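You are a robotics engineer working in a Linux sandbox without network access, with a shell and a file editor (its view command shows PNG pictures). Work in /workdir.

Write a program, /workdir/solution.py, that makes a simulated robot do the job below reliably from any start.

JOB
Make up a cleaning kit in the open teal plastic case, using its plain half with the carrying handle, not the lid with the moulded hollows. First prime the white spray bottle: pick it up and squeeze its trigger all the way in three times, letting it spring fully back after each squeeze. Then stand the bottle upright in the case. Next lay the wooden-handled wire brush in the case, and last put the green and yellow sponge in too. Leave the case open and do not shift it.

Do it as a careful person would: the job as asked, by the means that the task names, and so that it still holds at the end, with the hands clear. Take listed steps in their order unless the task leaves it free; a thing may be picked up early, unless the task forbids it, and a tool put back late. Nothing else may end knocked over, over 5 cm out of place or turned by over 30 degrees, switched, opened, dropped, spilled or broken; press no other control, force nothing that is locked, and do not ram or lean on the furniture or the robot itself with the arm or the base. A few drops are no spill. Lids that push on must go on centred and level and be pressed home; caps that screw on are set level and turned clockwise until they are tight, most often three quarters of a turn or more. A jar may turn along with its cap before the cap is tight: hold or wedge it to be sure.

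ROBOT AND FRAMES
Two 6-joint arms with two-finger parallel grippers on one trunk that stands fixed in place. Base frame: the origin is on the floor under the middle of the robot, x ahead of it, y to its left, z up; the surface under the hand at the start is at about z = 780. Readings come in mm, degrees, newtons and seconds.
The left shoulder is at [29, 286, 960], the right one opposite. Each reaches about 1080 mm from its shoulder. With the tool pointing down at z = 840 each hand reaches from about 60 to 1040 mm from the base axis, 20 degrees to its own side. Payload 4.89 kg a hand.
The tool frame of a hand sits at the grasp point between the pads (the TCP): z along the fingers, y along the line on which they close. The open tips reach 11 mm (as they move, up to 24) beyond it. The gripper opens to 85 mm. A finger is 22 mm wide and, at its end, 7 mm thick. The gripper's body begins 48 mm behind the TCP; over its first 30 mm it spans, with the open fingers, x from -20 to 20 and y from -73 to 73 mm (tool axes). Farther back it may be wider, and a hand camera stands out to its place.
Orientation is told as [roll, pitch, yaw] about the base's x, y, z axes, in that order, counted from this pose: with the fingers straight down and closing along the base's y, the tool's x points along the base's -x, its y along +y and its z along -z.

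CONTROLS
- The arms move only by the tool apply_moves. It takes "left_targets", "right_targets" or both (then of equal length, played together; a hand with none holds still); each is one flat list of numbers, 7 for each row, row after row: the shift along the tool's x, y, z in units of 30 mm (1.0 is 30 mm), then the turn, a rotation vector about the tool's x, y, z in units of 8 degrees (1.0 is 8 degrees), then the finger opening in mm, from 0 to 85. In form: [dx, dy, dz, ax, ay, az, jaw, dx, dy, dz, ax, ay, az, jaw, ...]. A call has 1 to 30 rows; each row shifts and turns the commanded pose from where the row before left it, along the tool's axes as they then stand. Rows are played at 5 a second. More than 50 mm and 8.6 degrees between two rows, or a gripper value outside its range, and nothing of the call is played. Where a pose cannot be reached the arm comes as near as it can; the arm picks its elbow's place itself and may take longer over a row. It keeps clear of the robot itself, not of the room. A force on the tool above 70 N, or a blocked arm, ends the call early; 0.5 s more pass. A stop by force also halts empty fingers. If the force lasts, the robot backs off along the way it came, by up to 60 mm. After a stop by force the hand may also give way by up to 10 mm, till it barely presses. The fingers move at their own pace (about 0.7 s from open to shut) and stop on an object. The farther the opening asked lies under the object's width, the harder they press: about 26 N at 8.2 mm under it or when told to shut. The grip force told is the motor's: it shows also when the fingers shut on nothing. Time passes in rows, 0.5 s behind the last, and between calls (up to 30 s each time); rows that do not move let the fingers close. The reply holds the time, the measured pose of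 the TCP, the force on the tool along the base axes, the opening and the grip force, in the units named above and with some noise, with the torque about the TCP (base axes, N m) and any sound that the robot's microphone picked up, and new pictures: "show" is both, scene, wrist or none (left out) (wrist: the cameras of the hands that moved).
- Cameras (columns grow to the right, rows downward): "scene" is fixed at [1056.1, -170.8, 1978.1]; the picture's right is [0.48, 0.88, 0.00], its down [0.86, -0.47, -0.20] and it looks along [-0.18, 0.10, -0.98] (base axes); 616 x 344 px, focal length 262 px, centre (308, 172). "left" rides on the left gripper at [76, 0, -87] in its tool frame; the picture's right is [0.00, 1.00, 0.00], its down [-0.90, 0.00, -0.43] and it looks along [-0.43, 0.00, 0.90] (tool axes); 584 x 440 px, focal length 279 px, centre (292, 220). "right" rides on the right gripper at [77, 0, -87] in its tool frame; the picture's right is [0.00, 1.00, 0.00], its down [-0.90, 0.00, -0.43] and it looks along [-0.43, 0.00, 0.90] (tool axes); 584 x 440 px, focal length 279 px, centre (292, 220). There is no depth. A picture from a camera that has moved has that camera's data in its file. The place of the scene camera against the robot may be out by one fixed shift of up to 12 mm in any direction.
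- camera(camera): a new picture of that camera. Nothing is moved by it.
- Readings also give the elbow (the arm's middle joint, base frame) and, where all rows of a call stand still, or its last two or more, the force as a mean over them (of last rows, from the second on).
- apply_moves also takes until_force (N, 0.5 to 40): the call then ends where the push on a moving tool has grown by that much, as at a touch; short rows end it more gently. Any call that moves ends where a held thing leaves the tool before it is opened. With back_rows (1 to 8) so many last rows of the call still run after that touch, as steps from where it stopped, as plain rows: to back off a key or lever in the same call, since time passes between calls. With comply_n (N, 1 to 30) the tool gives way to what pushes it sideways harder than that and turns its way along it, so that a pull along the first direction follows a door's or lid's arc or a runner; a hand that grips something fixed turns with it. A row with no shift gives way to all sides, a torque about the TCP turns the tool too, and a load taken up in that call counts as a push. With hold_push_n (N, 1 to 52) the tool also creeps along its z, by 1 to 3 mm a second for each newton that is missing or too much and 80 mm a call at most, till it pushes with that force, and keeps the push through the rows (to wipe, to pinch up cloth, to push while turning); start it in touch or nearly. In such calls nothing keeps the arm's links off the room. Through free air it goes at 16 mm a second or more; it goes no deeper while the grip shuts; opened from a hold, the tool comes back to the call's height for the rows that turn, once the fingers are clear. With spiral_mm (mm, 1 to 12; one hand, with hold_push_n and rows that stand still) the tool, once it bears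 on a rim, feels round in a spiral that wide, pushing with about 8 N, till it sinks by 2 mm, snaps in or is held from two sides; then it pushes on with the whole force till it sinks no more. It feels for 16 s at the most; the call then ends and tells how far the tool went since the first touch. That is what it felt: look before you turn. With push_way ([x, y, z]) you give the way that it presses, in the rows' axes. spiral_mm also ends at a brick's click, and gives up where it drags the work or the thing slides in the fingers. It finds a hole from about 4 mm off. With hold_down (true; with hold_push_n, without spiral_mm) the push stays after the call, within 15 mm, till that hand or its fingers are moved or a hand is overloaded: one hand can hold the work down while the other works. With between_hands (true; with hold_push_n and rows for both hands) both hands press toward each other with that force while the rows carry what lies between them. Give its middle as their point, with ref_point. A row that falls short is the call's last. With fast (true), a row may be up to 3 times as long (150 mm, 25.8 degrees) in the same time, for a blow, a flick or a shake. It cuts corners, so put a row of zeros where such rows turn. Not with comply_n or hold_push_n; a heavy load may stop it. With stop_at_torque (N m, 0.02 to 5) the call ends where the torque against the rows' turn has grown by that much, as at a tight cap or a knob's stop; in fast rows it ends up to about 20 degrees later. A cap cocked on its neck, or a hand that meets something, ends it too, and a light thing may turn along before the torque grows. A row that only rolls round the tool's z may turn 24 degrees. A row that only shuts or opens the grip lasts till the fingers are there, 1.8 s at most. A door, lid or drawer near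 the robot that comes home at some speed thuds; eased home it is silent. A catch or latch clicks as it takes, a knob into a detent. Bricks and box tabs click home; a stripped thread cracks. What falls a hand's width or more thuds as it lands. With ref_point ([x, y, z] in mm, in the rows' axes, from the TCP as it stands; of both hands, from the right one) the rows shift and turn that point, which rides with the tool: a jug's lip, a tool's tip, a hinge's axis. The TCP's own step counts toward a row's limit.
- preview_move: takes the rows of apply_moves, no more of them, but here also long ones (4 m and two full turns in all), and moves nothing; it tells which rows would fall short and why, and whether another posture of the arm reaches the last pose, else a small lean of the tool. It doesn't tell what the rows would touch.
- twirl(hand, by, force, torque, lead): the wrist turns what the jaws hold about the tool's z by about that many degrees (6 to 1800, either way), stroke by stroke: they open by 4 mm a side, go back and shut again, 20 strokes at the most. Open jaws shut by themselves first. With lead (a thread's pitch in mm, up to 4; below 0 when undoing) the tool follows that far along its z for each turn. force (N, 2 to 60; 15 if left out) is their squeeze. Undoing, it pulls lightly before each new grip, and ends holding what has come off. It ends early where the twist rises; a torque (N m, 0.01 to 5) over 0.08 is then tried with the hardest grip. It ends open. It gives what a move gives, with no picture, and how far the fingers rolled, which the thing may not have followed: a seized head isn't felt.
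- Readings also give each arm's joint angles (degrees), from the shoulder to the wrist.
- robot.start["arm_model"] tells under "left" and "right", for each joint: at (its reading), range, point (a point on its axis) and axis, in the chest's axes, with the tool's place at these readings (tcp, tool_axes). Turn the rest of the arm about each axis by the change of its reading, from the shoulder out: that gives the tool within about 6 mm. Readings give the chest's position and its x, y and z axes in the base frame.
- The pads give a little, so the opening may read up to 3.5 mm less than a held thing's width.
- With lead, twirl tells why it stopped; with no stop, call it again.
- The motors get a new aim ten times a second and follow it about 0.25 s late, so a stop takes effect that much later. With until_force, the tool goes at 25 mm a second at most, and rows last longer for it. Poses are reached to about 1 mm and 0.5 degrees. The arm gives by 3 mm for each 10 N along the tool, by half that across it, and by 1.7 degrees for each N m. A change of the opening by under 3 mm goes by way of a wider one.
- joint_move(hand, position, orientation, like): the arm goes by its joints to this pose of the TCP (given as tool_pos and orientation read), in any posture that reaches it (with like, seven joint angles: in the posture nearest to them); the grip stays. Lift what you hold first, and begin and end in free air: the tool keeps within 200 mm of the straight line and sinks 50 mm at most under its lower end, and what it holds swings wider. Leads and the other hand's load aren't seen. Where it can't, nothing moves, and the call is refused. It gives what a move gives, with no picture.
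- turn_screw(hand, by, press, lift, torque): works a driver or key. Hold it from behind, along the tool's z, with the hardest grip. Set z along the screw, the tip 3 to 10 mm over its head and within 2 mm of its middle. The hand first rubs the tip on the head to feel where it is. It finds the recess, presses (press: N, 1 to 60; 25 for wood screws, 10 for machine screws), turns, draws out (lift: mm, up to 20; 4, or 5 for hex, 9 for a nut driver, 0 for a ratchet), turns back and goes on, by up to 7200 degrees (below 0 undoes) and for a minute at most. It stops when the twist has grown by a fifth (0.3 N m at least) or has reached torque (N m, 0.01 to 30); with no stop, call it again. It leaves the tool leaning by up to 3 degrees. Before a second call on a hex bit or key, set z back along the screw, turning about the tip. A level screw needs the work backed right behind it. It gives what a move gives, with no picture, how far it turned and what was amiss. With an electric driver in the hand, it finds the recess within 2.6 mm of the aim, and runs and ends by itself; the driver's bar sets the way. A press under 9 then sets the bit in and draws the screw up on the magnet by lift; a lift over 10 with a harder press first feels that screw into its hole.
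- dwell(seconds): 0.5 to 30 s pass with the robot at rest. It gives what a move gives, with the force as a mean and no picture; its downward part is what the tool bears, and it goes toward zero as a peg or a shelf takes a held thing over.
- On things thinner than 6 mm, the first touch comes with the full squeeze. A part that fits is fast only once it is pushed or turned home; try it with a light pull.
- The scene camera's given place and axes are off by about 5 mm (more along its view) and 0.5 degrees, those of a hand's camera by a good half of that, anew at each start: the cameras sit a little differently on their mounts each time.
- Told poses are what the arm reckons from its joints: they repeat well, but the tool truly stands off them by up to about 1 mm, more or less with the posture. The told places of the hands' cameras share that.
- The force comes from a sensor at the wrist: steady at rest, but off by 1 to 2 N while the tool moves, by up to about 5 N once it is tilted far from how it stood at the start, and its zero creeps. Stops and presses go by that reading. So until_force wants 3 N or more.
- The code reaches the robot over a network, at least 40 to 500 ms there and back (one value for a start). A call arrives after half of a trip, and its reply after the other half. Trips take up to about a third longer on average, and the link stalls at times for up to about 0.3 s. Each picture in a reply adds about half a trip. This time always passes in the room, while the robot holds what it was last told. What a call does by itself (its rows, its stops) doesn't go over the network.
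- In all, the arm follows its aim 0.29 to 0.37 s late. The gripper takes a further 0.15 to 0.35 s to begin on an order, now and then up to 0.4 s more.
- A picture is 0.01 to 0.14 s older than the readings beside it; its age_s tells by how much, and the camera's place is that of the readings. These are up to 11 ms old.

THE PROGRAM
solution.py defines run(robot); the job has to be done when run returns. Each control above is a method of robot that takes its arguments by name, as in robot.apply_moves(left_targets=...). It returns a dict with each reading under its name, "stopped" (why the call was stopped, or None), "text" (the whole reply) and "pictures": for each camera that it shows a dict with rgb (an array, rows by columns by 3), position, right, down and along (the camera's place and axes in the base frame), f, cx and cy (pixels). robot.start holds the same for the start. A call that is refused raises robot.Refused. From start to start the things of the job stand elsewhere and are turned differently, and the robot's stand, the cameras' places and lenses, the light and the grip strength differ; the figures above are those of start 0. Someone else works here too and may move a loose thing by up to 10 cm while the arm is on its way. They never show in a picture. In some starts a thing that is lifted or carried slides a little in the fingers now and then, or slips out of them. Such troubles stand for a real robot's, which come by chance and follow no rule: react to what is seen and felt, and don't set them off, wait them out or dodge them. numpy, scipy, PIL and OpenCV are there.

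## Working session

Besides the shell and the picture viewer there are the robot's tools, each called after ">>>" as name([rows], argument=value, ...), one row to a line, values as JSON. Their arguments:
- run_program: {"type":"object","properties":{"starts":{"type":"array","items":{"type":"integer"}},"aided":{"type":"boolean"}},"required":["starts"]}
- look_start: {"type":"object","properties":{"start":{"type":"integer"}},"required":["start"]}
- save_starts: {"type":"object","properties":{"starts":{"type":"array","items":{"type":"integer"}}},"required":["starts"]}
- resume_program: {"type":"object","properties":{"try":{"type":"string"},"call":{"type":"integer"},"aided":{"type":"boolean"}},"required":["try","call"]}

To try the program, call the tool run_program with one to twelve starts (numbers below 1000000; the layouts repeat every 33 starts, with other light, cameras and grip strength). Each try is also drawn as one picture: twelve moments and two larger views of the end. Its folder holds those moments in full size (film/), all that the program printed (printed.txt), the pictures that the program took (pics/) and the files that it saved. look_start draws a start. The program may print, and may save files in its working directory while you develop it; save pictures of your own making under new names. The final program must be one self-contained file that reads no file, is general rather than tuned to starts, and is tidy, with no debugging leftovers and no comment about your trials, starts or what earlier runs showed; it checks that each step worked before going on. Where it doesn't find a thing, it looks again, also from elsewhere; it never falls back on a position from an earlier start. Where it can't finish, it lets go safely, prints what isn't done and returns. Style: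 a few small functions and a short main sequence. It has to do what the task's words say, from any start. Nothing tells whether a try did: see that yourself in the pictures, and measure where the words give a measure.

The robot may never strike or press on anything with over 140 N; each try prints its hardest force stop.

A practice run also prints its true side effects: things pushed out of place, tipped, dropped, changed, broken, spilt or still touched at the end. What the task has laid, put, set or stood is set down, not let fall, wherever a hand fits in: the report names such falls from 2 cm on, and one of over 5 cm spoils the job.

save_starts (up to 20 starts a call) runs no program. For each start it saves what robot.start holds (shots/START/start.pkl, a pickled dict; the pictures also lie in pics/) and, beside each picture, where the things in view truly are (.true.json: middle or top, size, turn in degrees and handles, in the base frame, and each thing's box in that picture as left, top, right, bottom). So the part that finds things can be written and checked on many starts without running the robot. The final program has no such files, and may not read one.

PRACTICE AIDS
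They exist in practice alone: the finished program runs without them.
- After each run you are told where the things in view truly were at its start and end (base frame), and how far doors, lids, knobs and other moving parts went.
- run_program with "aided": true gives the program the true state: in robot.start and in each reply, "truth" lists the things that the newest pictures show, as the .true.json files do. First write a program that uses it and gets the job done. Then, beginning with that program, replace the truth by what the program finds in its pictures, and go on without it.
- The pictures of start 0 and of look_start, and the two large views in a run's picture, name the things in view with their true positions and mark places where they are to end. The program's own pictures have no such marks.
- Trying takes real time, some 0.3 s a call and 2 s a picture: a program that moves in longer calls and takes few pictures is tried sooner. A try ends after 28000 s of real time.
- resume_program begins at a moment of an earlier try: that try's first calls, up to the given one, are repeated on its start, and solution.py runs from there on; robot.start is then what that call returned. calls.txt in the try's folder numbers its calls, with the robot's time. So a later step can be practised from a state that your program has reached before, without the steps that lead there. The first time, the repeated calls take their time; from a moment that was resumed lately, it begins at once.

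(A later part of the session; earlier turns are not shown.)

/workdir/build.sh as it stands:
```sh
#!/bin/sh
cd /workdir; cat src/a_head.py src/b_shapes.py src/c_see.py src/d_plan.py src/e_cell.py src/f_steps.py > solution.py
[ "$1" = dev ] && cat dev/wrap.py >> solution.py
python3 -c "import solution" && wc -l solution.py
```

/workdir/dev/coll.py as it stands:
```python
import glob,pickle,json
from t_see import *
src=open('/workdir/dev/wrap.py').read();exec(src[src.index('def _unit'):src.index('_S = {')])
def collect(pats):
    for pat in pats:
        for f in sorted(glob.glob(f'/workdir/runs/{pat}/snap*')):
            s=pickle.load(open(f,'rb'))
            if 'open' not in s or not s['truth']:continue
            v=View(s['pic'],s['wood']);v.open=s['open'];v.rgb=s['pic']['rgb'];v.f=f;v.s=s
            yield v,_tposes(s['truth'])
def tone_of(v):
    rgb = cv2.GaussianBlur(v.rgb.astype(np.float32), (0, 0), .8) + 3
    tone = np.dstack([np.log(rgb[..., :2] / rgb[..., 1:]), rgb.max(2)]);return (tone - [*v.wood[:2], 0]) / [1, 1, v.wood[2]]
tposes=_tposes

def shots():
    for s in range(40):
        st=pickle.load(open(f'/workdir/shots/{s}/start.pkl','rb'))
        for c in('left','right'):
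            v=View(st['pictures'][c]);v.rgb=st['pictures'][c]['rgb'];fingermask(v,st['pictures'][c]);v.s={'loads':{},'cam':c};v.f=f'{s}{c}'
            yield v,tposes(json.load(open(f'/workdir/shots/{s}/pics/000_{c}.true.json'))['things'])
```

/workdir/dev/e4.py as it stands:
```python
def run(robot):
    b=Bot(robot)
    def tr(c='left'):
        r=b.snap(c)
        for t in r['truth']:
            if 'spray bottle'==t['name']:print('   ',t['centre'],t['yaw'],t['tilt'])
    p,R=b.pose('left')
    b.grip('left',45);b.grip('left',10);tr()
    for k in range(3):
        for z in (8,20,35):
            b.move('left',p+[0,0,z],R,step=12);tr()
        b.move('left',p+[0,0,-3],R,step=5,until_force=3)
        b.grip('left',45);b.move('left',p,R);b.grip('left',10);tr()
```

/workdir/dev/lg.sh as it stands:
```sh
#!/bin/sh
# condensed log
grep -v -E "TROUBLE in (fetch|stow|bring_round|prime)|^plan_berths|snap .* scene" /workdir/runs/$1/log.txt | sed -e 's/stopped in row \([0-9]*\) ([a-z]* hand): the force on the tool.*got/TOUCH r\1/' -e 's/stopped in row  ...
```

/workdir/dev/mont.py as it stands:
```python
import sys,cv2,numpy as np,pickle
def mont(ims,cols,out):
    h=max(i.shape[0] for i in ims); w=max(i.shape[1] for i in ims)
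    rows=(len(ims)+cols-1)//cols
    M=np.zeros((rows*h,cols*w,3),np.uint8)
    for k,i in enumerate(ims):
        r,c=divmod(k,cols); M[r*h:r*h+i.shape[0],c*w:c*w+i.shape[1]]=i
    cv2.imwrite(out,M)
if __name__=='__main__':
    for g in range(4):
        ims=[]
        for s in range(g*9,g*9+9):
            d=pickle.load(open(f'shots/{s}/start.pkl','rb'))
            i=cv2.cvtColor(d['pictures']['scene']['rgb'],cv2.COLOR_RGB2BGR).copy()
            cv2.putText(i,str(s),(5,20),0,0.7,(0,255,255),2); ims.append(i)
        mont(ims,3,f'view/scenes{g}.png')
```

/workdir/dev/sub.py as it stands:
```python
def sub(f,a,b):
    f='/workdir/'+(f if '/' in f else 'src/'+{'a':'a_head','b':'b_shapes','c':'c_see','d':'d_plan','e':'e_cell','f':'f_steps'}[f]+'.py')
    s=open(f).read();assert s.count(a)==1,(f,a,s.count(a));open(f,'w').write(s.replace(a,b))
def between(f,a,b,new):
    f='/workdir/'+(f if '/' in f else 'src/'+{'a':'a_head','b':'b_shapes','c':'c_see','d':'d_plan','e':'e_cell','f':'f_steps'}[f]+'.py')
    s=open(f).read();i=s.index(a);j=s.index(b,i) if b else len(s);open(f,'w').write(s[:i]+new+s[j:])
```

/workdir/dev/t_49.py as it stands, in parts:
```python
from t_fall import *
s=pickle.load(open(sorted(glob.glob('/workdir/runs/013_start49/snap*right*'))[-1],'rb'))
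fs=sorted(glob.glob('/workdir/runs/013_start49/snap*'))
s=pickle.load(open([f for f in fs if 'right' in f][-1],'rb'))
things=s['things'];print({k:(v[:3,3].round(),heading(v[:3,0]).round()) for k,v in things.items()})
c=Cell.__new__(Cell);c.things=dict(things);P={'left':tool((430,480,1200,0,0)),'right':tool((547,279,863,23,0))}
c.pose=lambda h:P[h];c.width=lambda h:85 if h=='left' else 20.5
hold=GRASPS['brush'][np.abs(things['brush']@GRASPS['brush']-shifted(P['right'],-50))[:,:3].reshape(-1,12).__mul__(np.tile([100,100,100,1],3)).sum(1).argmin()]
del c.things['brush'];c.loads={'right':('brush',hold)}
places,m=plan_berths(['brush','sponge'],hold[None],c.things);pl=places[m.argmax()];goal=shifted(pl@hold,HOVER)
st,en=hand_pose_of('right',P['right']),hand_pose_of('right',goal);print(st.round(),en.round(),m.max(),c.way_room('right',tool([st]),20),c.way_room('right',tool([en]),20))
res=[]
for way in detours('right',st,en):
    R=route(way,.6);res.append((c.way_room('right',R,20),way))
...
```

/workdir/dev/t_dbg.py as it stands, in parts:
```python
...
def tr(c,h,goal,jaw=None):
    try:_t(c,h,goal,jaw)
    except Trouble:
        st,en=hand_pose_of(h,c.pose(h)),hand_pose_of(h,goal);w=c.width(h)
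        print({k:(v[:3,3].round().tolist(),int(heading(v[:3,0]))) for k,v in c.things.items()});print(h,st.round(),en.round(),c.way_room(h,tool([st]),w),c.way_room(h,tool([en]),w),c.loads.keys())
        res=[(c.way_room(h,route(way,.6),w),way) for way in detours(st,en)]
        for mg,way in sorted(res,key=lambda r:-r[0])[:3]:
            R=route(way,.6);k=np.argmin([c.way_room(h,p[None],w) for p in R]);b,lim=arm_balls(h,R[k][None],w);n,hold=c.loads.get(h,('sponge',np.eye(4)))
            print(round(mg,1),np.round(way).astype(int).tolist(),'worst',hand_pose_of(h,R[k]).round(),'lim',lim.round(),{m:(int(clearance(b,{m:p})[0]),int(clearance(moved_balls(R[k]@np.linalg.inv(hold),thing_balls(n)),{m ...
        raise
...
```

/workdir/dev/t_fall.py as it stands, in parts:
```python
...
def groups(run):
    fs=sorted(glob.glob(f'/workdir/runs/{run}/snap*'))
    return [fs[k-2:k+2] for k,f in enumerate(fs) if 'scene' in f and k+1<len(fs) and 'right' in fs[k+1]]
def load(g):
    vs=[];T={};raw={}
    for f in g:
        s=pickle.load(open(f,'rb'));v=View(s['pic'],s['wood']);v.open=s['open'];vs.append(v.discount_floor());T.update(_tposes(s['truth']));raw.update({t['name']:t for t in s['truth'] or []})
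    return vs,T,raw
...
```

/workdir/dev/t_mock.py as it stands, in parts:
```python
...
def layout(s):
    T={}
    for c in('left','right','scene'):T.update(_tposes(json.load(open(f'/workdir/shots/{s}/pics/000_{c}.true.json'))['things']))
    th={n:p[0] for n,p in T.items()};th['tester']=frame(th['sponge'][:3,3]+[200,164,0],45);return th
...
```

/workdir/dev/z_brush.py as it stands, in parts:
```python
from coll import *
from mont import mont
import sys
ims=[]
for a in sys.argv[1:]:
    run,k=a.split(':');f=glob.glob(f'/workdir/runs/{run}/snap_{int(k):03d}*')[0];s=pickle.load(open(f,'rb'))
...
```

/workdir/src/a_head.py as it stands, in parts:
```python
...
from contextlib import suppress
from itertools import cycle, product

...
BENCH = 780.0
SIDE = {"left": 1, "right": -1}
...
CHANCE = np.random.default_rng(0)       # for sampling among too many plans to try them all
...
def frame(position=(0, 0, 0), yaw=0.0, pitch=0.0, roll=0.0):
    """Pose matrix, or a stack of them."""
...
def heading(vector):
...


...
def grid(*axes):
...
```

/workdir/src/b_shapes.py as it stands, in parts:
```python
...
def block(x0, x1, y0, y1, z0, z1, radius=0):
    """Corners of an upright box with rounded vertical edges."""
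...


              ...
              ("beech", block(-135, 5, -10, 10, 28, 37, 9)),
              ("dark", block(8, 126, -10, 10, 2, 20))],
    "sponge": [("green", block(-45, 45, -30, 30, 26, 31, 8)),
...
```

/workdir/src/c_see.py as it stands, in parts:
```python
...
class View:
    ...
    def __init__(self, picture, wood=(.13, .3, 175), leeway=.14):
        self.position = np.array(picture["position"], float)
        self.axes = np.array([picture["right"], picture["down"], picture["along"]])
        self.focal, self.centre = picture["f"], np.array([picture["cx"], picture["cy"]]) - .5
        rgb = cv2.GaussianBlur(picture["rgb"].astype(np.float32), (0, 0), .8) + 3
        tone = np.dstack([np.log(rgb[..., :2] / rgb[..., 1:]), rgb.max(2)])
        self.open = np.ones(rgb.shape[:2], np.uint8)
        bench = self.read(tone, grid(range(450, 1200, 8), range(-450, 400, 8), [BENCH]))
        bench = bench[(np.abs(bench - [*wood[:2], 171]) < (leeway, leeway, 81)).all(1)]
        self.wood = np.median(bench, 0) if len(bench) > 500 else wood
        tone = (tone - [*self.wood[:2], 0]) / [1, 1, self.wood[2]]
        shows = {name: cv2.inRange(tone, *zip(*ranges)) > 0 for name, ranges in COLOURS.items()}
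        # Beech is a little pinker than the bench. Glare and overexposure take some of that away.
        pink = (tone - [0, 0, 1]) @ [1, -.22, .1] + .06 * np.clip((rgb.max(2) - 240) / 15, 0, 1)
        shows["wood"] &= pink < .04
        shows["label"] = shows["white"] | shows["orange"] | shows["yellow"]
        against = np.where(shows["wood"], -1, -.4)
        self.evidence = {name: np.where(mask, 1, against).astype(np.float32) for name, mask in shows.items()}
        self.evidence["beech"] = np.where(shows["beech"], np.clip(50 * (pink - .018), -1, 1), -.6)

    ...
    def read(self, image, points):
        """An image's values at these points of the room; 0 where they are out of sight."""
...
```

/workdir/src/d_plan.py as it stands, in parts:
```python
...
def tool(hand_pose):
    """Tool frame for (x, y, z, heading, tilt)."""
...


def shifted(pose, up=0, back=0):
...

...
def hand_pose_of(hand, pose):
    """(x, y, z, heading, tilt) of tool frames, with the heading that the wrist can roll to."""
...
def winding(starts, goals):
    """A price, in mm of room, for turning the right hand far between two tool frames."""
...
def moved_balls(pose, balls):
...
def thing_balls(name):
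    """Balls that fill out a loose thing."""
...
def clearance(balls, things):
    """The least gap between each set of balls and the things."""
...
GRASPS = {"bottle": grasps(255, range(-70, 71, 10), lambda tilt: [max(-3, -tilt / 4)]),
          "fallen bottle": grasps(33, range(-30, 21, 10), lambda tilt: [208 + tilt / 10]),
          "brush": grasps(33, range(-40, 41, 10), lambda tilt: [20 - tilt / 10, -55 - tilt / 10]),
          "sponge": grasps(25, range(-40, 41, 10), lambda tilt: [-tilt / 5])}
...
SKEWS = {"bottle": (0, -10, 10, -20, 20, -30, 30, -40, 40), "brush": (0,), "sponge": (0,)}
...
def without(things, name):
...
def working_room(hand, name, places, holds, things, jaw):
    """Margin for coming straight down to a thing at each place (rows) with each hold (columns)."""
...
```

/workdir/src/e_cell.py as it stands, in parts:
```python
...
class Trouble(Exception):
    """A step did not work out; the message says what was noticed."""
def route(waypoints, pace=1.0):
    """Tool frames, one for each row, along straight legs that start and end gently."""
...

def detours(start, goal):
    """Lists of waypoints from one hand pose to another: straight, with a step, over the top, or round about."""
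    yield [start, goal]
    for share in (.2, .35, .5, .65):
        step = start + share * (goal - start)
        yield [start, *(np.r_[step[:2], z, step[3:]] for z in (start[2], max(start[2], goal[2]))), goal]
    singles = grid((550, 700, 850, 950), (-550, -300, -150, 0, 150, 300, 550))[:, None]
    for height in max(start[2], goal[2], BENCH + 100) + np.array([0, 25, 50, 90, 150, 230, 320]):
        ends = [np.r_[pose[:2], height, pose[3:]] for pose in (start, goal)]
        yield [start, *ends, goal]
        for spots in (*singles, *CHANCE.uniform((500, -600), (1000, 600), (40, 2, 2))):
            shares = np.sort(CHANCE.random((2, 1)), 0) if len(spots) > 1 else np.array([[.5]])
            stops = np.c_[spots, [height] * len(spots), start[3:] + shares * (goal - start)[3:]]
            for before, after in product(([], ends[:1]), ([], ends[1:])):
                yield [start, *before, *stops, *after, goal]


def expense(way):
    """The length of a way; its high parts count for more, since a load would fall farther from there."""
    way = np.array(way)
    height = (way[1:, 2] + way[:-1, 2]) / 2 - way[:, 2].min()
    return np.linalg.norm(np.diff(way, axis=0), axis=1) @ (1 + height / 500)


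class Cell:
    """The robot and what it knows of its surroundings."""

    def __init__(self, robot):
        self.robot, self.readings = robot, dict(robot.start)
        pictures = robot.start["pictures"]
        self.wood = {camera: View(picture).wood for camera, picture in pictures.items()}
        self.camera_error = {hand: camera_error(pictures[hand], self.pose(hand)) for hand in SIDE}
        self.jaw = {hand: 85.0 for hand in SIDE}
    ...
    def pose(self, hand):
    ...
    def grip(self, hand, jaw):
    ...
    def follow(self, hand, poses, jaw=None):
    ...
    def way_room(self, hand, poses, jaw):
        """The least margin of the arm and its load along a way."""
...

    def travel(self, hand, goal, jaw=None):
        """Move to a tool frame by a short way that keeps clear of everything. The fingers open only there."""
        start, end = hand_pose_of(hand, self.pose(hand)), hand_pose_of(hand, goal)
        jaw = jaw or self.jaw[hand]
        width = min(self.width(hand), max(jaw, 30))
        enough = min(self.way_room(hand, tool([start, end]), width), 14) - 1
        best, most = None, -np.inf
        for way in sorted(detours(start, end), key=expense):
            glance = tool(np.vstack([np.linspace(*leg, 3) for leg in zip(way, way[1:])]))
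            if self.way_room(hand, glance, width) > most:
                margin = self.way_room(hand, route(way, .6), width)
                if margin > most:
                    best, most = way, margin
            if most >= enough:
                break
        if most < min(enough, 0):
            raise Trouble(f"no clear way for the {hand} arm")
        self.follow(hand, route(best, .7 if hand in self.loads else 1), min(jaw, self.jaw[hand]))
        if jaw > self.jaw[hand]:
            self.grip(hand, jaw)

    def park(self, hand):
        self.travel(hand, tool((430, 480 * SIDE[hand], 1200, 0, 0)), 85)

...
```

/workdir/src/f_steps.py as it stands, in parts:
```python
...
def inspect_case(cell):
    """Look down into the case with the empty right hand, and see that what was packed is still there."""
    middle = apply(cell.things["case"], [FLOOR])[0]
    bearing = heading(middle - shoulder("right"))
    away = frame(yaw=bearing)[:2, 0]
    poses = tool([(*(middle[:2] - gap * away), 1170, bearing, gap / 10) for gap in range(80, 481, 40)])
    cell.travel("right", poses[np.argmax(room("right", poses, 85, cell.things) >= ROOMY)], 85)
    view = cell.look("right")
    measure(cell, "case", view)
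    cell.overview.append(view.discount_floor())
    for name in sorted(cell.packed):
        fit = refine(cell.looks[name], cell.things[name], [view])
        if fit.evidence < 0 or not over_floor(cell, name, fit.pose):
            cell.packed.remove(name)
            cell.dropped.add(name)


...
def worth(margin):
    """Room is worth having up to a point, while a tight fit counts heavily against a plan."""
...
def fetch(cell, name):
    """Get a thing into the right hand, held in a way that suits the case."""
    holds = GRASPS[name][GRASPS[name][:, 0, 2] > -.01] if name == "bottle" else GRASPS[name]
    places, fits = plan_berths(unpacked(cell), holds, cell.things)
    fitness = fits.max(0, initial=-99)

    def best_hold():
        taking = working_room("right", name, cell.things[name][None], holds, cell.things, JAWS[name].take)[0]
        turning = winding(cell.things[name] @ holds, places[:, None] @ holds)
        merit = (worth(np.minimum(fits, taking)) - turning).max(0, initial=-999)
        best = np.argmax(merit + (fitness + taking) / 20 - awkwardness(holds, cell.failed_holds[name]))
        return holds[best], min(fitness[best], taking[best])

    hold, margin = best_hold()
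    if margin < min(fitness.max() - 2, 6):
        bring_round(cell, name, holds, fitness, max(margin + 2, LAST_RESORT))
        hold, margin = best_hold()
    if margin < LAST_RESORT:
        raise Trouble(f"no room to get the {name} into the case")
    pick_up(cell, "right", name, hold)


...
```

```bash
cd /workdir/dev; ./lg.sh 014_start55 | grep -v "snap\|fit case\|fit tester\|fit sponge" | awk '/^fetch brush/{p=1} p' | cut -c1-150 | head -110
```

```text
fetch brush
 margin 11.7 cpu 3.1
take_hold right brush 0
 #101 t314.0 l n3 [430,480,1200,0,0] F[0.1,0.5,-0.1] w84.8/59.5 g0.0 
 #102 t321.0 r n30 [686,-80,1012,76,0] F[-0.2,0.6,-0.8] w84.8/53.5 g0.0 
 #103 t327.4 r n27 [498,214,904,189,-10] F[0.3,-0.2,-0.5] w84.8/53.5 g0.0 
 fit brush q0.96 a12539 at [527 219 780.] -170 moved [-7 0 0.] 0.4 ERR [-2.4 -0.2 0 ] yaw 0.6 pitch -0.0 tt 0
 #105 t329.4 r n2 [506,215,903,189,-10] F[-0.2,-0.2,-0.5] w84.8/53.5 g0.0 
 #106 t334.5 r n14g [507,215,813,190,-10] F[0.2,0.3,-0.5] w84.8/53.5 g0.0 
 #107 t336.9 r n1 [507,215,813,190,-10] F[0.3,0.4,0.0] w84.8/29.5 g20.2 
 #108 t338.8 r n4 [507,215,863,190,-10] F[0.4,-0.4,-0.5] w84.8/6.5 g0.1 
 #109 dwell w84.8/6.5 
let_go
 #110 t342.3 r n1 [507,215,863,190,-10] F[-0.1,-0.1,-0.7] w84.8/26.4 g0.0 
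 #111 t344.9 r n8 [507,215,954,190,-10] F[0.4,0.1,-1.0] w84.8/26.4 g0.0 
survey
 #112 t351.9 r n30 [590,-142,1214,51,7] F[0.2,0.6,-0.5] w84.8/26.4 g0.1 
 #113 t355.6 r n14 [620,-260,1301,5,12] F[0.4,-0.1,-0.4] w84.8/26.4 g0.1 
 #114 t357.8 r n1 [620,-260,1301,5,12] F[0.1,-0.4,-0.9] w84.8/85.2 g0.1 
 #115 t361.2 l n12 [559,219,1300,-5,12] F[-0.1,0.5,-0.4] w84.8/85.2 g0.3 
 TRUTH wire brush [525 218 800.] -> [538 177 794.] yaw 178.0 tilt 83
 #119 t367.3 r n10 [796,-329,1170,7,8] F[0.1,0.4,-0.3] w84.8/85.2 g0.0 
 fit bottle q0.70 a7430 at [ 897 -408 788.] -50 moved [2 0 0.] 0.0 ERR [-2.4 1.7 0 ] yaw -0.4 pitch -0.0 tt 0
 fit brush~1 q0.67 a4348 at [496 180 781.] 179 moved [-6.5 0 1.4] 0.4 
 fit brush~1 q0.64 a4206 at [492 180 780.] 179 moved [4 0 0.] -0.0 
 fit brush~1 q0.64 a4206 at [492 180 780.] 179 moved [0 0 0.] -0.0 
fetch brush
 margin 11.7 cpu 3.3
take_hold right brush 0
 #121 t378.1 l n12 [431,480,1200,0,0] F[0.1,0.0,0.3] w84.8/85.2 g0.2 
 #122 t385.0 r n30 [532,86,952,147,-7] F[0.1,0.0,-0.5] w84.8/54.4 g0.0 
 #123 t388.2 r n11 [471,181,903,179,-10] F[0.2,-0.5,0.0] w84.8/54.4 g0.1 
 fit brush~1 q0.69 a8843 at [483 182 780.] 178 moved [ 9 -1 0.] -0.9 
 #125 t390.3 r n2 [463,182,903,178,-10] F[0.7,-0.2,-0.5] w84.8/54.4 g0.0 
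 #126 t395.4 r n14g [462,182,813,178,-10] F[0.0,-0.4,-0.2] w84.8/54.4 g0.1 
 #127 t397.5 r n1 [462,182,813,178,-10] F[0.5,-0.1,-0.1] w84.8/37.2 g19.6 
 #128 t399.3 r n4 [462,182,863,178,-10] F[0.1,-0.4,-0.9] w84.8/6.8 g0.1 
 #129 dwell w84.8/6.8 
let_go
 #130 t402.7 r n1 [462,182,864,178,-10] F[0.3,-0.3,-0.9] w84.8/26.8 g0.1 
 #131 t405.3 r n8 [462,182,953,178,-10] F[0.0,0.3,-0.8] w84.8/26.8 g0.2 
survey
 #132 t412.3 r n30 [673,-313,1231,43,16] F[0.0,0.1,0.0] w84.8/26.8 g0.1 
 #133 t414.8 r n8 [699,-380,1270,25,20] F[0.1,-0.8,-0.7] w84.8/26.8 g0.0 
 #134 t417.2 r n1 [699,-380,1270,25,20] F[0.2,-0.6,-0.7] w84.8/85.2 g0.1 
 #135 t421.4 l n16 [691,170,1269,-25,25] F[-0.3,0.5,-0.5] w84.8/85.2 g0.1 
 #139 t427.0 r n7 [794,-329,1170,7,8] F[-0.4,-0.5,-0.1] w84.8/85.2 g0.1 
 fit bottle q0.71 a7337 at [ 897 -409 788.] -50 moved [ 2 -0.9 0 ] 0.4 ERR [-2.4 0.8 0 ] yaw -0.0 pitch -0.0 tt 0
 fit brush~1 q0.62 a2428 at [534 185 782.] 180 moved [-6.2 -1.2 2.3] -0.0 
 fit brush~1 q0.55 a2375 at [528 185 780.] 180 moved [ 6 -0 0.] -0.4 
 fit brush~1 q0.55 a2375 at [528 185 780.] 180 moved [-0 0 0.] -0.0 
fetch brush
 margin 11.7 cpu 3.0
take_hold right brush 0
 #141 t437.4 l n16 [430,481,1200,0,0] F[-0.1,0.4,-0.4] w84.8/85.2 g0.2 
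 #142 t444.4 r n30 [568,79,959,144,-6] F[-0.3,-0.3,-0.4] w84.8/54.4 g0.1 
 #143 t447.8 r n12 [506,185,902,180,-10] F[0.3,-0.1,0.1] w84.8/54.4 g0.1 
 fit brush~1 q0.68 a8946 at [518 184 780.] 180 moved [10 1 0.] 0.4 
 #145 t449.8 r n2 [498,184,904,180,-10] F[0.4,0.3,-0.1] w84.8/54.4 g0.1 
 #146 t454.9 r n14g [497,184,812,180,-10] F[0.1,-0.5,0.1] w84.8/54.4 g0.0 
 #147 t457.3 r n1 [497,184,812,180,-10] F[0.5,0.0,0.0] w84.8/37.6 g19.7 
 #148 t459.0 r n4 [496,184,862,180,-10] F[0.0,-0.1,-2.1] w84.8/37.6 g20.4 
stow brush
 margin 10.8 cpu 3.3
 #149 t469.4 r n30 [867,-244,913,134,-10] F[0.0,0.3,-1.8] w84.8/37.6 g20.1 
 #150 t471.1 r n4 [891,-280,910,130,-10] F[-0.2,0.3,-1.6] w84.8/37.6 g19.8 
set_down right
 #151 t472.5 r n2 [891,-280,910,130,-10] F[-0.3,0.2,-1.3] w84.8/37.6 g19.9 
 #152 t477.9 r n16g [891,-280,820,130,-10] F[-0.2,0.5,0.2] w84.8/37.6 g19.5 TOUCH r14
 #153 t479.6 r n1 [891,-280,820,130,-10] F[0.3,0.2,-0.3] w84.8/49.6 g0.1 
 #154 t481.8 r n6 [890,-280,911,130,-10] F[-0.1,0.3,-0.4] w84.8/49.6 g0.1 
 TRUTH wire brush [537 182 794.] -> [ 915 -313 802.] yaw 130.0 tilt 83
 fit brush~1 q0.40 a8801 at [ 918 -312 788.] 130 moved [-21 -0 0.] -0.4 
fetch sponge
 margin 9.0 cpu 0.4
take_hold right sponge 0
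 #156 t484.2 l n2 [430,479,1200,0,0] F[-0.1,0.3,-0.5] w84.8/49.6 g0.0 
 #157 t490.6 r n27 [732,142,896,21,0] F[-0.1,0.0,-0.9] w84.8/49.6 g0.1 
 #158 t492.4 r n1 [732,142,896,21,0] F[-0.6,0.0,-0.9] w84.8/85.2 g0.0 
 #160 t494.5 r n2 [728,142,895,23,0] F[0.3,0.3,-0.3] w84.8/85.2 g0.0 
 #161 t499.6 r n14g [728,143,806,23,0] F[0.1,0.7,0.1] w84.8/85.2 g0.0 
 #162 t502.0 r n1 [729,142,807,23,0] F[-0.6,-0.2,2.6] w84.8/51.1 g6.4 
 #163 t503.8 r n4 [728,141,855,23,0] F[-0.1,0.6,-0.7] w84.8/51.6 g4.8 
stow sponge
 margin 9.0 cpu 0.1
 #164 t510.1 r n26 [809,-297,903,40,0] F[-0.2,0.3,-0.5] w84.8/51.6 g4.3 
set_down right
 #165 t511.5 r n2 [809,-298,903,41,0] F[-0.1,0.5,-0.8] w84.8/51.6 g5.0 
 #166 t516.7 r n16g [810,-298,816,40,0] F[0.0,0.1,1.7] w84.8/52.0 g6.2 TOUCH r14
 #167 t518.5 r n1 [809,-298,815,40,0] F[0.0,0.1,-0.5] w84.8/74.0 g0.1 
 #168 t520.7 r n6 [809,-298,904,40,0] F[-0.3,0.4,-0.4] w84.8/74.0 g0.1 
 TRUTH sponge [731 141 796.] -> [ 811 -298 804.] yaw None tilt None
 #170 t524.5 r n11 [798,-329,1170,7,8] F[-0.1,-0.2,-0.8] w84.8/74.0 g0.0 
 #171 t526.1 r n1 [798,-329,1170,7,8] F[-0.3,-0.2,-0.7] w84.8/84.8 g0.0 
 fit bottle q0.72 a7310 at [ 895 -407 788.] -50 moved [-0 -1 0.] 0.4 ERR [-4.4 0.7 0 ] yaw -0.0 pitch -0.0 tt 0
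 fit brush~1 q0.03 a2564 at [ 921 -312 788.] 131 moved [-2 -2 0.] 0.9 
 #173 t531.1 r n16 [430,-480,1198,0,0] F[-0.3,0.4,-0.4] w84.8/84.8 g0.0 
```

```bash
cd /workdir/dev; python3 - <<'E'
s=open('t_49.py').read()
s=s.replace("'/workdir/runs/013_start49/snap*'","'/workdir/runs/014_start49/snap*'").replace("013_start49","014_start49")
s=s.replace("s=pickle.load(open([f for f in fs if 'right' in f][-1],'rb'))","s=[x for x in (pickle.load(open(f,'rb')) for f in fs if 'right' in f) if np.abs(x['tools']['right'][:3,3]-[538,185,903]).max()<6][0]")
s=s.replace("tool((547,279,863,23,0))","tool((537,186,863,-41,-10))").replace("detours('right',st,en)","detours(st,en)")
s=s.replace("hold=GRASPS['brush'][np.abs(things['brush']@GRASPS['brush']-shifted(P['right'],-50))[:,:3].reshape(-1,12).__mul__(np.tile([100,100,100,1],3)).sum(1).argmin()]","hold=np.linalg.inv(things['brush'])@shifted(P['right'],-50)")
s=s.replace("pl=places[m.argmax()]","pl=places[(worth(m[:,0])-winding(P['right'],places@hold)).argmax()]")
open('t_49.py','w').write(s)
E
python3 t_49.py; ./lg.sh 014_start55 | grep snap | tail -12 | tr '\n' ' '
```

```text
{'case': (array([ 772., -394.,  780.]), np.float64(128.0)), 'sponge': (array([692., 165., 780.]), np.float64(-145.0)), 'tester': (array([887., 329., 780.]), np.float64(45.0)), 'bottle': (array([ 787., -266.,  788.]), np.float64(38.0)), 'brush': (array([522., 198., 780.]), np.float64(-40.0))}
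[537. 186. 863. -41. -10.] [ 914. -323.  911.  -61.  -10.] 8.76977631064841 20.0 9.72083578403614
-4.8 [[537, 186, 863, -41, -10], [850, 0, 911, -51, -10], [914, -323, 911, -61, -10]] worst [ 892. -209.  911.  -58.  -10.] lim [20.] {'case': (np.float64(20.0), np.float64(20.0)), 'sponge': (np.float64(20.0), np.float64(20.0)), 'tester': (np.float64(20.0), np.float64(20.0)), 'bottle': (np.float64(-5.0), np.float64(20.0))}
-4.8 [[537, 186, 863, -41, -10], [850, 0, 911, -51, -10], [914, -323, 911, -61, -10], [914, -323, 911, -61, -10]] worst [ 892. -209.  911.  -58.  -10.] lim [20.] {'case': (np.float64(20.0), np.float64(20.0)), 'sponge': (np.float64(20.0), np.float64(20.0)), 'tester': (np.float64(20.0), np.float64(20.0)), 'bottle': (np.float64(-5.0), np.float64(20.0))}
-4.8 [[537, 186, 863, -41, -10], [537, 186, 911, -41, -10], [850, 0, 911, -51, -10], [914, -323, 911, -61, -10]] worst [ 892. -209.  911.  -58.  -10.] lim [20.] {'case': (np.float64(20.0), np.float64(20.0)), 'sponge': (np.float64(20.0), np.float64(20.0)), 'tester': (np.float64(20.0), np.float64(20.0)), 'bottle': (np.float64(-5.0), np.float64(20.0))}
-4.8 [[537, 186, 863, -41, -10], [537, 186, 911, -41, -10], [850, 0, 911, -51, -10], [914, -323, 911, -61, -10], [914, -323, 911, -61, -10]] worst [ 892. -209.  911.  -58.  -10.] lim [20.] {'case': (np.float64(20.0), np.float64(20.0)), 'sponge': (np.float64(20.0), np.float64(20.0)), 'tester': (np.float64(20.0), np.float64(20.0)), 'bottle': (np.float64(-5.0), np.float64(20.0))}
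 #116 snap 24 left  #117 snap 25 right  #120 snap 27 right  #124 snap 28 right  #136 snap 29 left  #137 snap 30 right  #140 snap 32 right  #144 snap 33 right  #155 snap 34 right  #159 snap 35 right  #169 snap 36 right  #172 snap 37 right 
```

```bash
cd /workdir/dev; python3 - <<'E'
from sub import *
sub('e','''class Cell:''','''def jiggled(way):
    """The way with one of its stops moved a little; a simple way gets one more stop for this."""
    way, stop = np.array(way), CHANCE.integers(1, max(len(way) - 1, 2))
    if len(way) < 5:
        way = np.insert(way, stop + 1 if len(way) > 2 else 1, way[stop], axis=0)
    way[stop] += CHANCE.normal(0, (25, 25, 15, 8, 0))
    return way


class Cell:''')
between('e','''    def travel(''','''    def park''','''    def find_way(self, hand, start, goal, jaw):
        """Waypoints of a short way between two hand poses that keeps clear of everything."""
        enough = min(self.way_room(hand, tool([start, goal]), jaw), 14) - 1
        best, most = None, -np.inf
        for way in chain(sorted(detours(start, goal), key=expense), (jiggled(best) for _ in range(500))):
            glance = tool(np.vstack([np.linspace(*leg, 3) for leg in zip(way, way[1:])]))
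            if self.way_room(hand, glance, jaw) > most:
                margin = self.way_room(hand, route(way, .6), jaw)
                if margin > most:
                    best, most = way, margin
            if most >= enough:
                break
        if most < min(enough, 0):
            raise Trouble(f"no clear way for the {hand} arm")
        return best

    def travel(self, hand, goal, jaw=None):
        """Move to a tool frame. Fingers that are to open do so only there."""
        jaw = jaw or self.jaw[hand]
        width = self.width(hand) if hand in self.loads else min(self.width(hand), jaw)
        way = self.find_way(hand, *hand_pose_of(hand, np.array([self.pose(hand), goal])), width)
        self.follow(hand, route(way, .7 if hand in self.loads else 1), min(jaw, self.jaw[hand]))
        if jaw > self.jaw[hand]:
            self.grip(hand, jaw)

''')
sub('a','import cycle, product','import chain, cycle, product')
sub('f','''    holds = GRASPS[name][GRASPS[name][:, 0, 2] > -.01] if name == "bottle" else GRASPS[name]
''','''    holds = GRASPS[name]
    if name == "bottle":        # leave the trigger free, and the wrist free to turn without meeting its camera
        holds = holds[(holds[:, 0, 2] > -.01) & (holds[:, 2, 0] > -.7)]
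''')
sub('f','if fit.evidence < 0 or','if fit.evidence < -.2 * fit.area or')
s=open('t_49.py').read();s=s[:s.index('res=[]')]+'''
for k in range(3):
    t=time.time();w=c.find_way('right',st,en,29.5);print(np.round(w).astype(int).tolist(),c.way_room('right',route(w,.6),29.5),time.time()-t)
'''
open('t_49.py','w').write(s)
E
python3 t_49.py; python3 z_brush.py 014_start55:24 014_start55:28 014_start55:29 014_start55:33 014_start55:34 014_start55:37; echo done
```

```text
{'case': (array([ 772., -394.,  780.]), np.float64(128.0)), 'sponge': (array([692., 165., 780.]), np.float64(-145.0)), 'tester': (array([887., 329., 780.]), np.float64(45.0)), 'bottle': (array([ 787., -266.,  788.]), np.float64(38.0)), 'brush': (array([522., 198., 780.]), np.float64(-40.0))}
[537. 186. 863. -41. -10.] [ 914. -323.  911.  -61.  -10.] 8.76977631064841 20.0 9.72083578403614
doneTraceback (most recent call last):
  File "/workdir/dev/t_49.py", line 14, in <module>
    t=time.time();w=c.find_way('right',st,en,29.5);print(np.round(w).astype(int).tolist(),c.way_room('right',route(w,.6),29.5),time.time()-t)
                    ~~~~~~~~~~^^^^^^^^^^^^^^^^^^^^
  File "<string>", line 674, in find_way
t_fall.Trouble: no clear way for the right arm
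```

```bash
cd /workdir/dev; python3 - <<'E'
from sub import *
between('e','''def detours''','''def expense''','''def arcs(start, goal, centre):
    """Level stops between two hand poses that lead round a point, by either side."""
    first, last = heading(start[:2] - centre), heading(goal[:2] - centre)
    for sweep, radius, early in product((last - first) % 360 - np.array([0, 360]), (140, 180, 230), (0, .5)):
        spots = centre + radius * frame(yaw=first + sweep * np.array([.3, .55, .8]))[:, :2, 0]
        yield spots, np.array([[early], [early + .5], [1]])


def detours(start, goal, things):
    """Lists of waypoints from one hand pose to another: straight, with a step, over the top, or round about."""
    yield [start, goal]
    for share in (.2, .35, .5, .65):
        step = start + share * (goal - start)
        yield [start, *(np.r_[step[:2], z, step[3:]] for z in (start[2], max(start[2], goal[2]))), goal]
    rounds = [([spot], .5) for spot in grid((550, 700, 850, 950), (-550, -300, -150, 0, 150, 300, 550))]
    if "bottle" in things:
        rounds += arcs(start, goal, things["bottle"][:2, 3])
    for height in max(start[2], goal[2], BENCH + 100) + np.array([0, 25, 50, 90, 150, 230, 320]):
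        ends = [np.r_[pose[:2], height, pose[3:]] for pose in (start, goal)]
        yield [start, *ends, goal]
        for (spots, shares), before, after in product(rounds, ([], ends[:1]), ([], ends[1:])):
            stops = np.c_[spots, [height] * len(spots), np.atleast_2d(start[3:] + shares * (goal - start)[3:])]
            yield [start, *before, *stops, *after, goal]


''')
sub('e','"""Level stops between two hand poses that lead round a point, by either side."""','"""Spots that lead round a point by either side, each with the share of the hand\'s turn made by then."""')
sub('e','detours(start, goal), key','detours(start, goal, self.things), key')
sub('e','(25, 25, 15, 8, 0)','(25, 25, 15, 10, 2)')
s=open('t_dbg.py').read().replace("detours(st,en)","detours(st,en,c.things)");open('t_dbg.py','w').write(s)
E
python3 t_49.py
```

```text
{'case': (array([ 772., -394.,  780.]), np.float64(128.0)), 'sponge': (array([692., 165., 780.]), np.float64(-145.0)), 'tester': (array([887., 329., 780.]), np.float64(45.0)), 'bottle': (array([ 787., -266.,  788.]), np.float64(38.0)), 'brush': (array([522., 198., 780.]), np.float64(-40.0))}
[537. 186. 863. -41. -10.] [ 914. -323.  911.  -61.  -10.] 8.76977631064841 20.0 9.72083578403614
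[[537, 186, 863, -41, -10], [811, -118, 908, -38, -11], [905, -157, 904, -62, -7], [929, -254, 899, -69, -9], [914, -323, 911, -61, -10]] 9.72083578403614 2.3409814834594727
[[537, 186, 863, -41, -10], [822, -96, 919, -43, -9], [895, -174, 921, -56, -2], [919, -207, 899, -67, -11], [914, -323, 911, -61, -10]] 9.72083578403614 2.1370439529418945
[[537, 186, 863, -41, -10], [834, -115, 910, -64, -11], [916, -178, 912, -70, -8], [919, -283, 918, -49, -7], [914, -323, 911, -61, -10]] 9.244489973134215 1.8801093101501465
```

View /workdir/view/a.png

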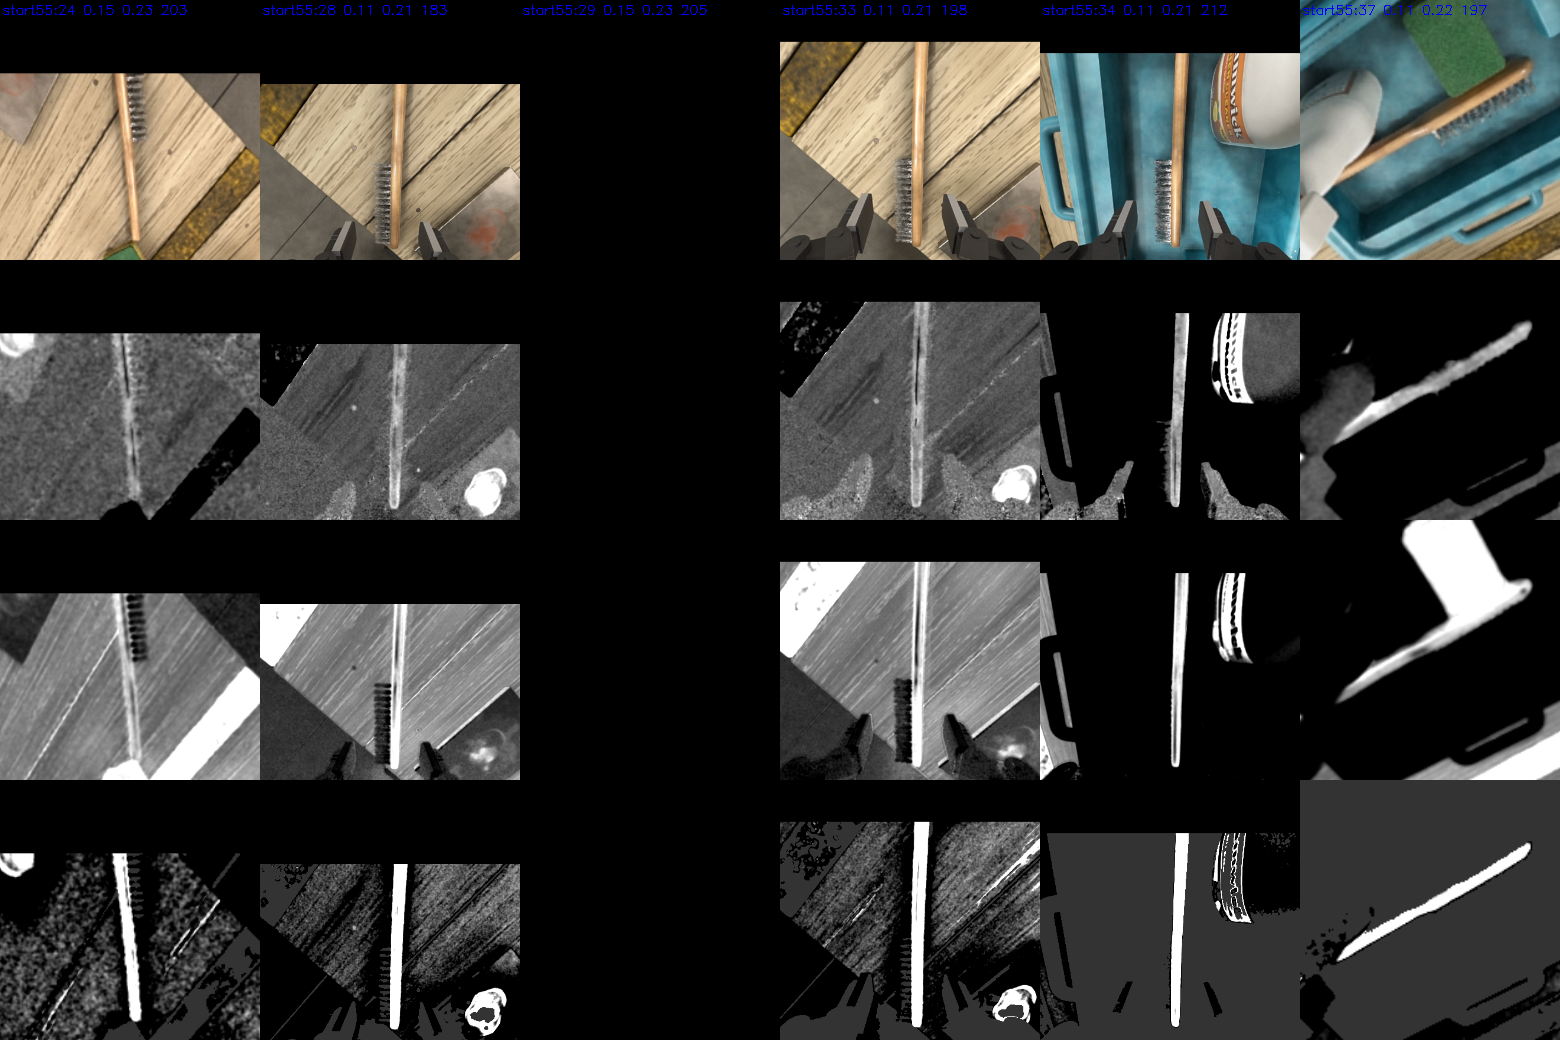

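```bash
cd /workdir/dev; python3 - <<'E'
from sub import *
sub('b','("dark", block(8, 126','("bristles", block(8, 126')
sub('c','''        against = np.where''','''        shows["bristles"] = shows["dark"] | shows["slate"] | shows["white"]
        against = np.where''')
E
python3 - <<'E'
from t_fall import *
print([ [f.split('/')[-1][5:8] for f in g] for g in groups('014_start55')])
E
python3 t_fall.py 014_start55:2,3 & python3 t_brush.py src '013_start4[1248]' '014_start5[2356]' > /tmp/b.txt; wait; cat /tmp/b.txt
```

```text
[['001', '002', '003', '004'], ['012', '013', '014', '015'], ['017', '018', '019', '020'], ['024', '025', '026', '027'], ['029', '030', '031', '032']]
014_start55 2 bo~0 tt0 e[-1, 1, 0] p-0 q0.67 8s | br~0 tt0 e[-1, 0, 0] p-0 q0.88 5s | sp~0 ttNone e[-4, 1, 0] p-0 q0.74 2s
014_start55 3 bo~0 tt0 e[-2, 4, 0] p-0 q0.61 5s | br~2 tt83 e[-5, 1, 0] p-0 q0.57 3s | sp~0 ttNone e[-2, 2, 0] p-0 q0.88 1s
start41 src+ 3880 q0.62 fl0.73 F-0.07
start42 src+ 573 q0.20 fl0.75 F-0.20
start44 src+ 1951 q0.40 fl0.66 F0.02
start48 src+ 4502 q0.90 fl0.76 F0.34
start52 src+ 4457 q0.90 fl0.88 F1.01
start53 src+ 4033 q0.93 fl0.86 F1.00
start55 src+ 4139 q0.80 fl0.60 F0.04
start56 src+ 5225 q0.87 fl0.82 F-0.05
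```

```bash
cd /workdir/dev; (timeout 570 python3 t_mock.py $(seq 0 16) $(seq 166 178) > /tmp/a.txt 2>&1 &  timeout 570 python3 t_mock.py $(seq 17 32) $(seq 179 192) > /tmp/b.txt 2>&1; wait); cat /tmp/a.txt /tmp/b.txt | grep -E "FAIL|:m|Trace|Error|!"; cat /tmp/a.txt /tmp/b.txt | wc -l
```

```text
0 ok 19s Rbo(20) v(15) Rbr(20) rbr:m15/e15,up73,2s v(9) Rsp(20) v(8)
3 ok 17s Rbo(20) rbo:m20/e20,up150,0s v(15) Rbr(9) rbr:m-6/e-6,up73,1s v(9) Rsp(20) v(6)
4 ok 12s Rbo(20) rbo:m18/e18,up138,0s v(17) Lbr(20) v(20) Rbr(20) v(6) Rsp(20) rsp:m3/e3,up98,0s v(3)
8 ok 18s Lbo(20) v(20) Rbo(20) rbo:m13/e20,up9,3s v(13) Rbr(20) v(12) Rsp(20) v(9)
169 ok 15s Rbo(20) rbo:m18/e18,up138,0s v(17) Rbr(10) rbr:m10/e10,up135,4s v(6) Rsp(15) rsp:m3/e3,up98,0s v(3)
171 ok 24s Rbo(20) v(20) r:m9/e19,up0,3s Rbo(19) rbo:m15/e19,up0,2s v(17) Lbr(20) v(20) Rbr(20) v(9) Rsp(20) v(9)
173 FAIL 21s !no room to get the bot !no room to get the bot !no room to get the bot !no room to get the bot
174 FAIL 25s !no room to get the bot !no room to get the bot !no room to get the bot !no room to get the bot
17 ok 24s Lbo~20(20) v(20) Rbo(20) v(18) Rbr(20) rbr:m14/e14,up278,3s v(9) Rsp(5) v(6)
19 ok 15s Rbo(20) v(20) Rbo(20) rbo:m15/e20,up0,3s v(13) Rbr(20) v(9) Rsp(20) v(5)
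23 ok 18s Lbo(19) v(20) Rbo(20) v(17) Rbr(20) rbr:m10/e10,up278,1s v(9) Rsp(20) v(6)
26 ok 15s Rbo(20) rbo:m16/e20,up50,2s v(18) Rbr(20) v(8) Rsp(20) v(8)
182 ok 20s Lbo~30(20) v(20) Rbo(20) rbo:m17/e19,up138,0s v(17) Lbr(20) v(20) Rbr(20) v(6) Rsp(10) rsp:m14/e14,up278,1s v(9)
183 FAIL 29s !no room to get the bot !no room to get the bot !no room to get the bot !no room to get the bot
184 ok 16s Rbo~-10(20) v(20) r:m8/e20,up0,3s Rbo(20) rbo:m17/e20,up5,2s v(20) Rbr(20) v(6) Rsp(20) v(6)
188 ok 18s Lbo(20) v(20) Rbo(20) v(17) Rbr(20) rbr:m10/e10,up278,1s v(9) Rsp(20) v(9)
60
```

```bash
cd /workdir/dev; cat > t_far.py <<'E'
exec(open('t_mock.py').read().split("if __name__=='__main__':\n    for n")[0])
def best(th):return max(working_room(h,'bottle',th['bottle']@frame(yaw=np.array(SKEWS['bottle'])),GRASPS['bottle'],th,70).max() for h in SIDE)
rng=np.random.default_rng(1);tot=0;bad=[]
for n in range(33):
    th=layout(n);P=th['bottle'];r=[]
    d0=min(np.linalg.norm(P[:3,3]+[0,0,190]-[29,s*286,960]) for s in(1,-1))
    for a in range(0,360,30):
      for d in(50,80):
        th['bottle']=frame(d*frame(yaw=a)[:3,0])@P@frame(yaw=rng.uniform(-10,10))
        if clearance(moved_balls(th['bottle'],thing_balls('bottle')),without(th,'bottle'))<8:continue
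        tot+=1;m=best(th);dist=min(np.linalg.norm(th['bottle'][:3,3]+[0,0,190]-[29,s*286,960]) for s in(1,-1))
        if m<-10:r.append((int(dist),int(m)))
    if r:print(n,int(d0),P[:2,3].round(),int(heading(P[:3,0])),r)
    bad+=r
print(tot,len(bad))
E
python3 t_far.py; grep -h "TRUTH" ../runs/01[34]_*/log.txt | grep -E "wire brush|sponge|spray" | awk '{print}' | wc -l
```

```text
2 960 [981. 160.] 69 [(1039, -16), (1034, -12)]
8 1059 [1071.   93.] -15 [(1108, -21), (1138, -50), (1097, -12), (1121, -28), (1076, -10), (1092, -11), (1113, -34), (1106, -23), (1135, -52)]
9 1014 [1038.  178.] -73 [(1094, -17), (1088, -18)]
17 1041 [1032.   -5.] 118 [(1089, -12), (1118, -31), (1100, -17), (1054, -10), (1063, -22), (1076, -11), (1098, -37)]
18 1007 [1005.   34.] -50 [(1085, -11), (1081, -11)]
598 22
113
```

```bash
cd /workdir; ./build.sh; awk 'length>120{print FILENAME": "FNR": "length}' solution.py; python3 -m pyflakes solution.py 2>&1 | head; grep -n "truth\|open(\|pickle" solution.py; python3 -c "import solution"; cp solution.py dev/sol_015.py
```

```text
1056 solution.py
python3.13: No module named pyflakes
```

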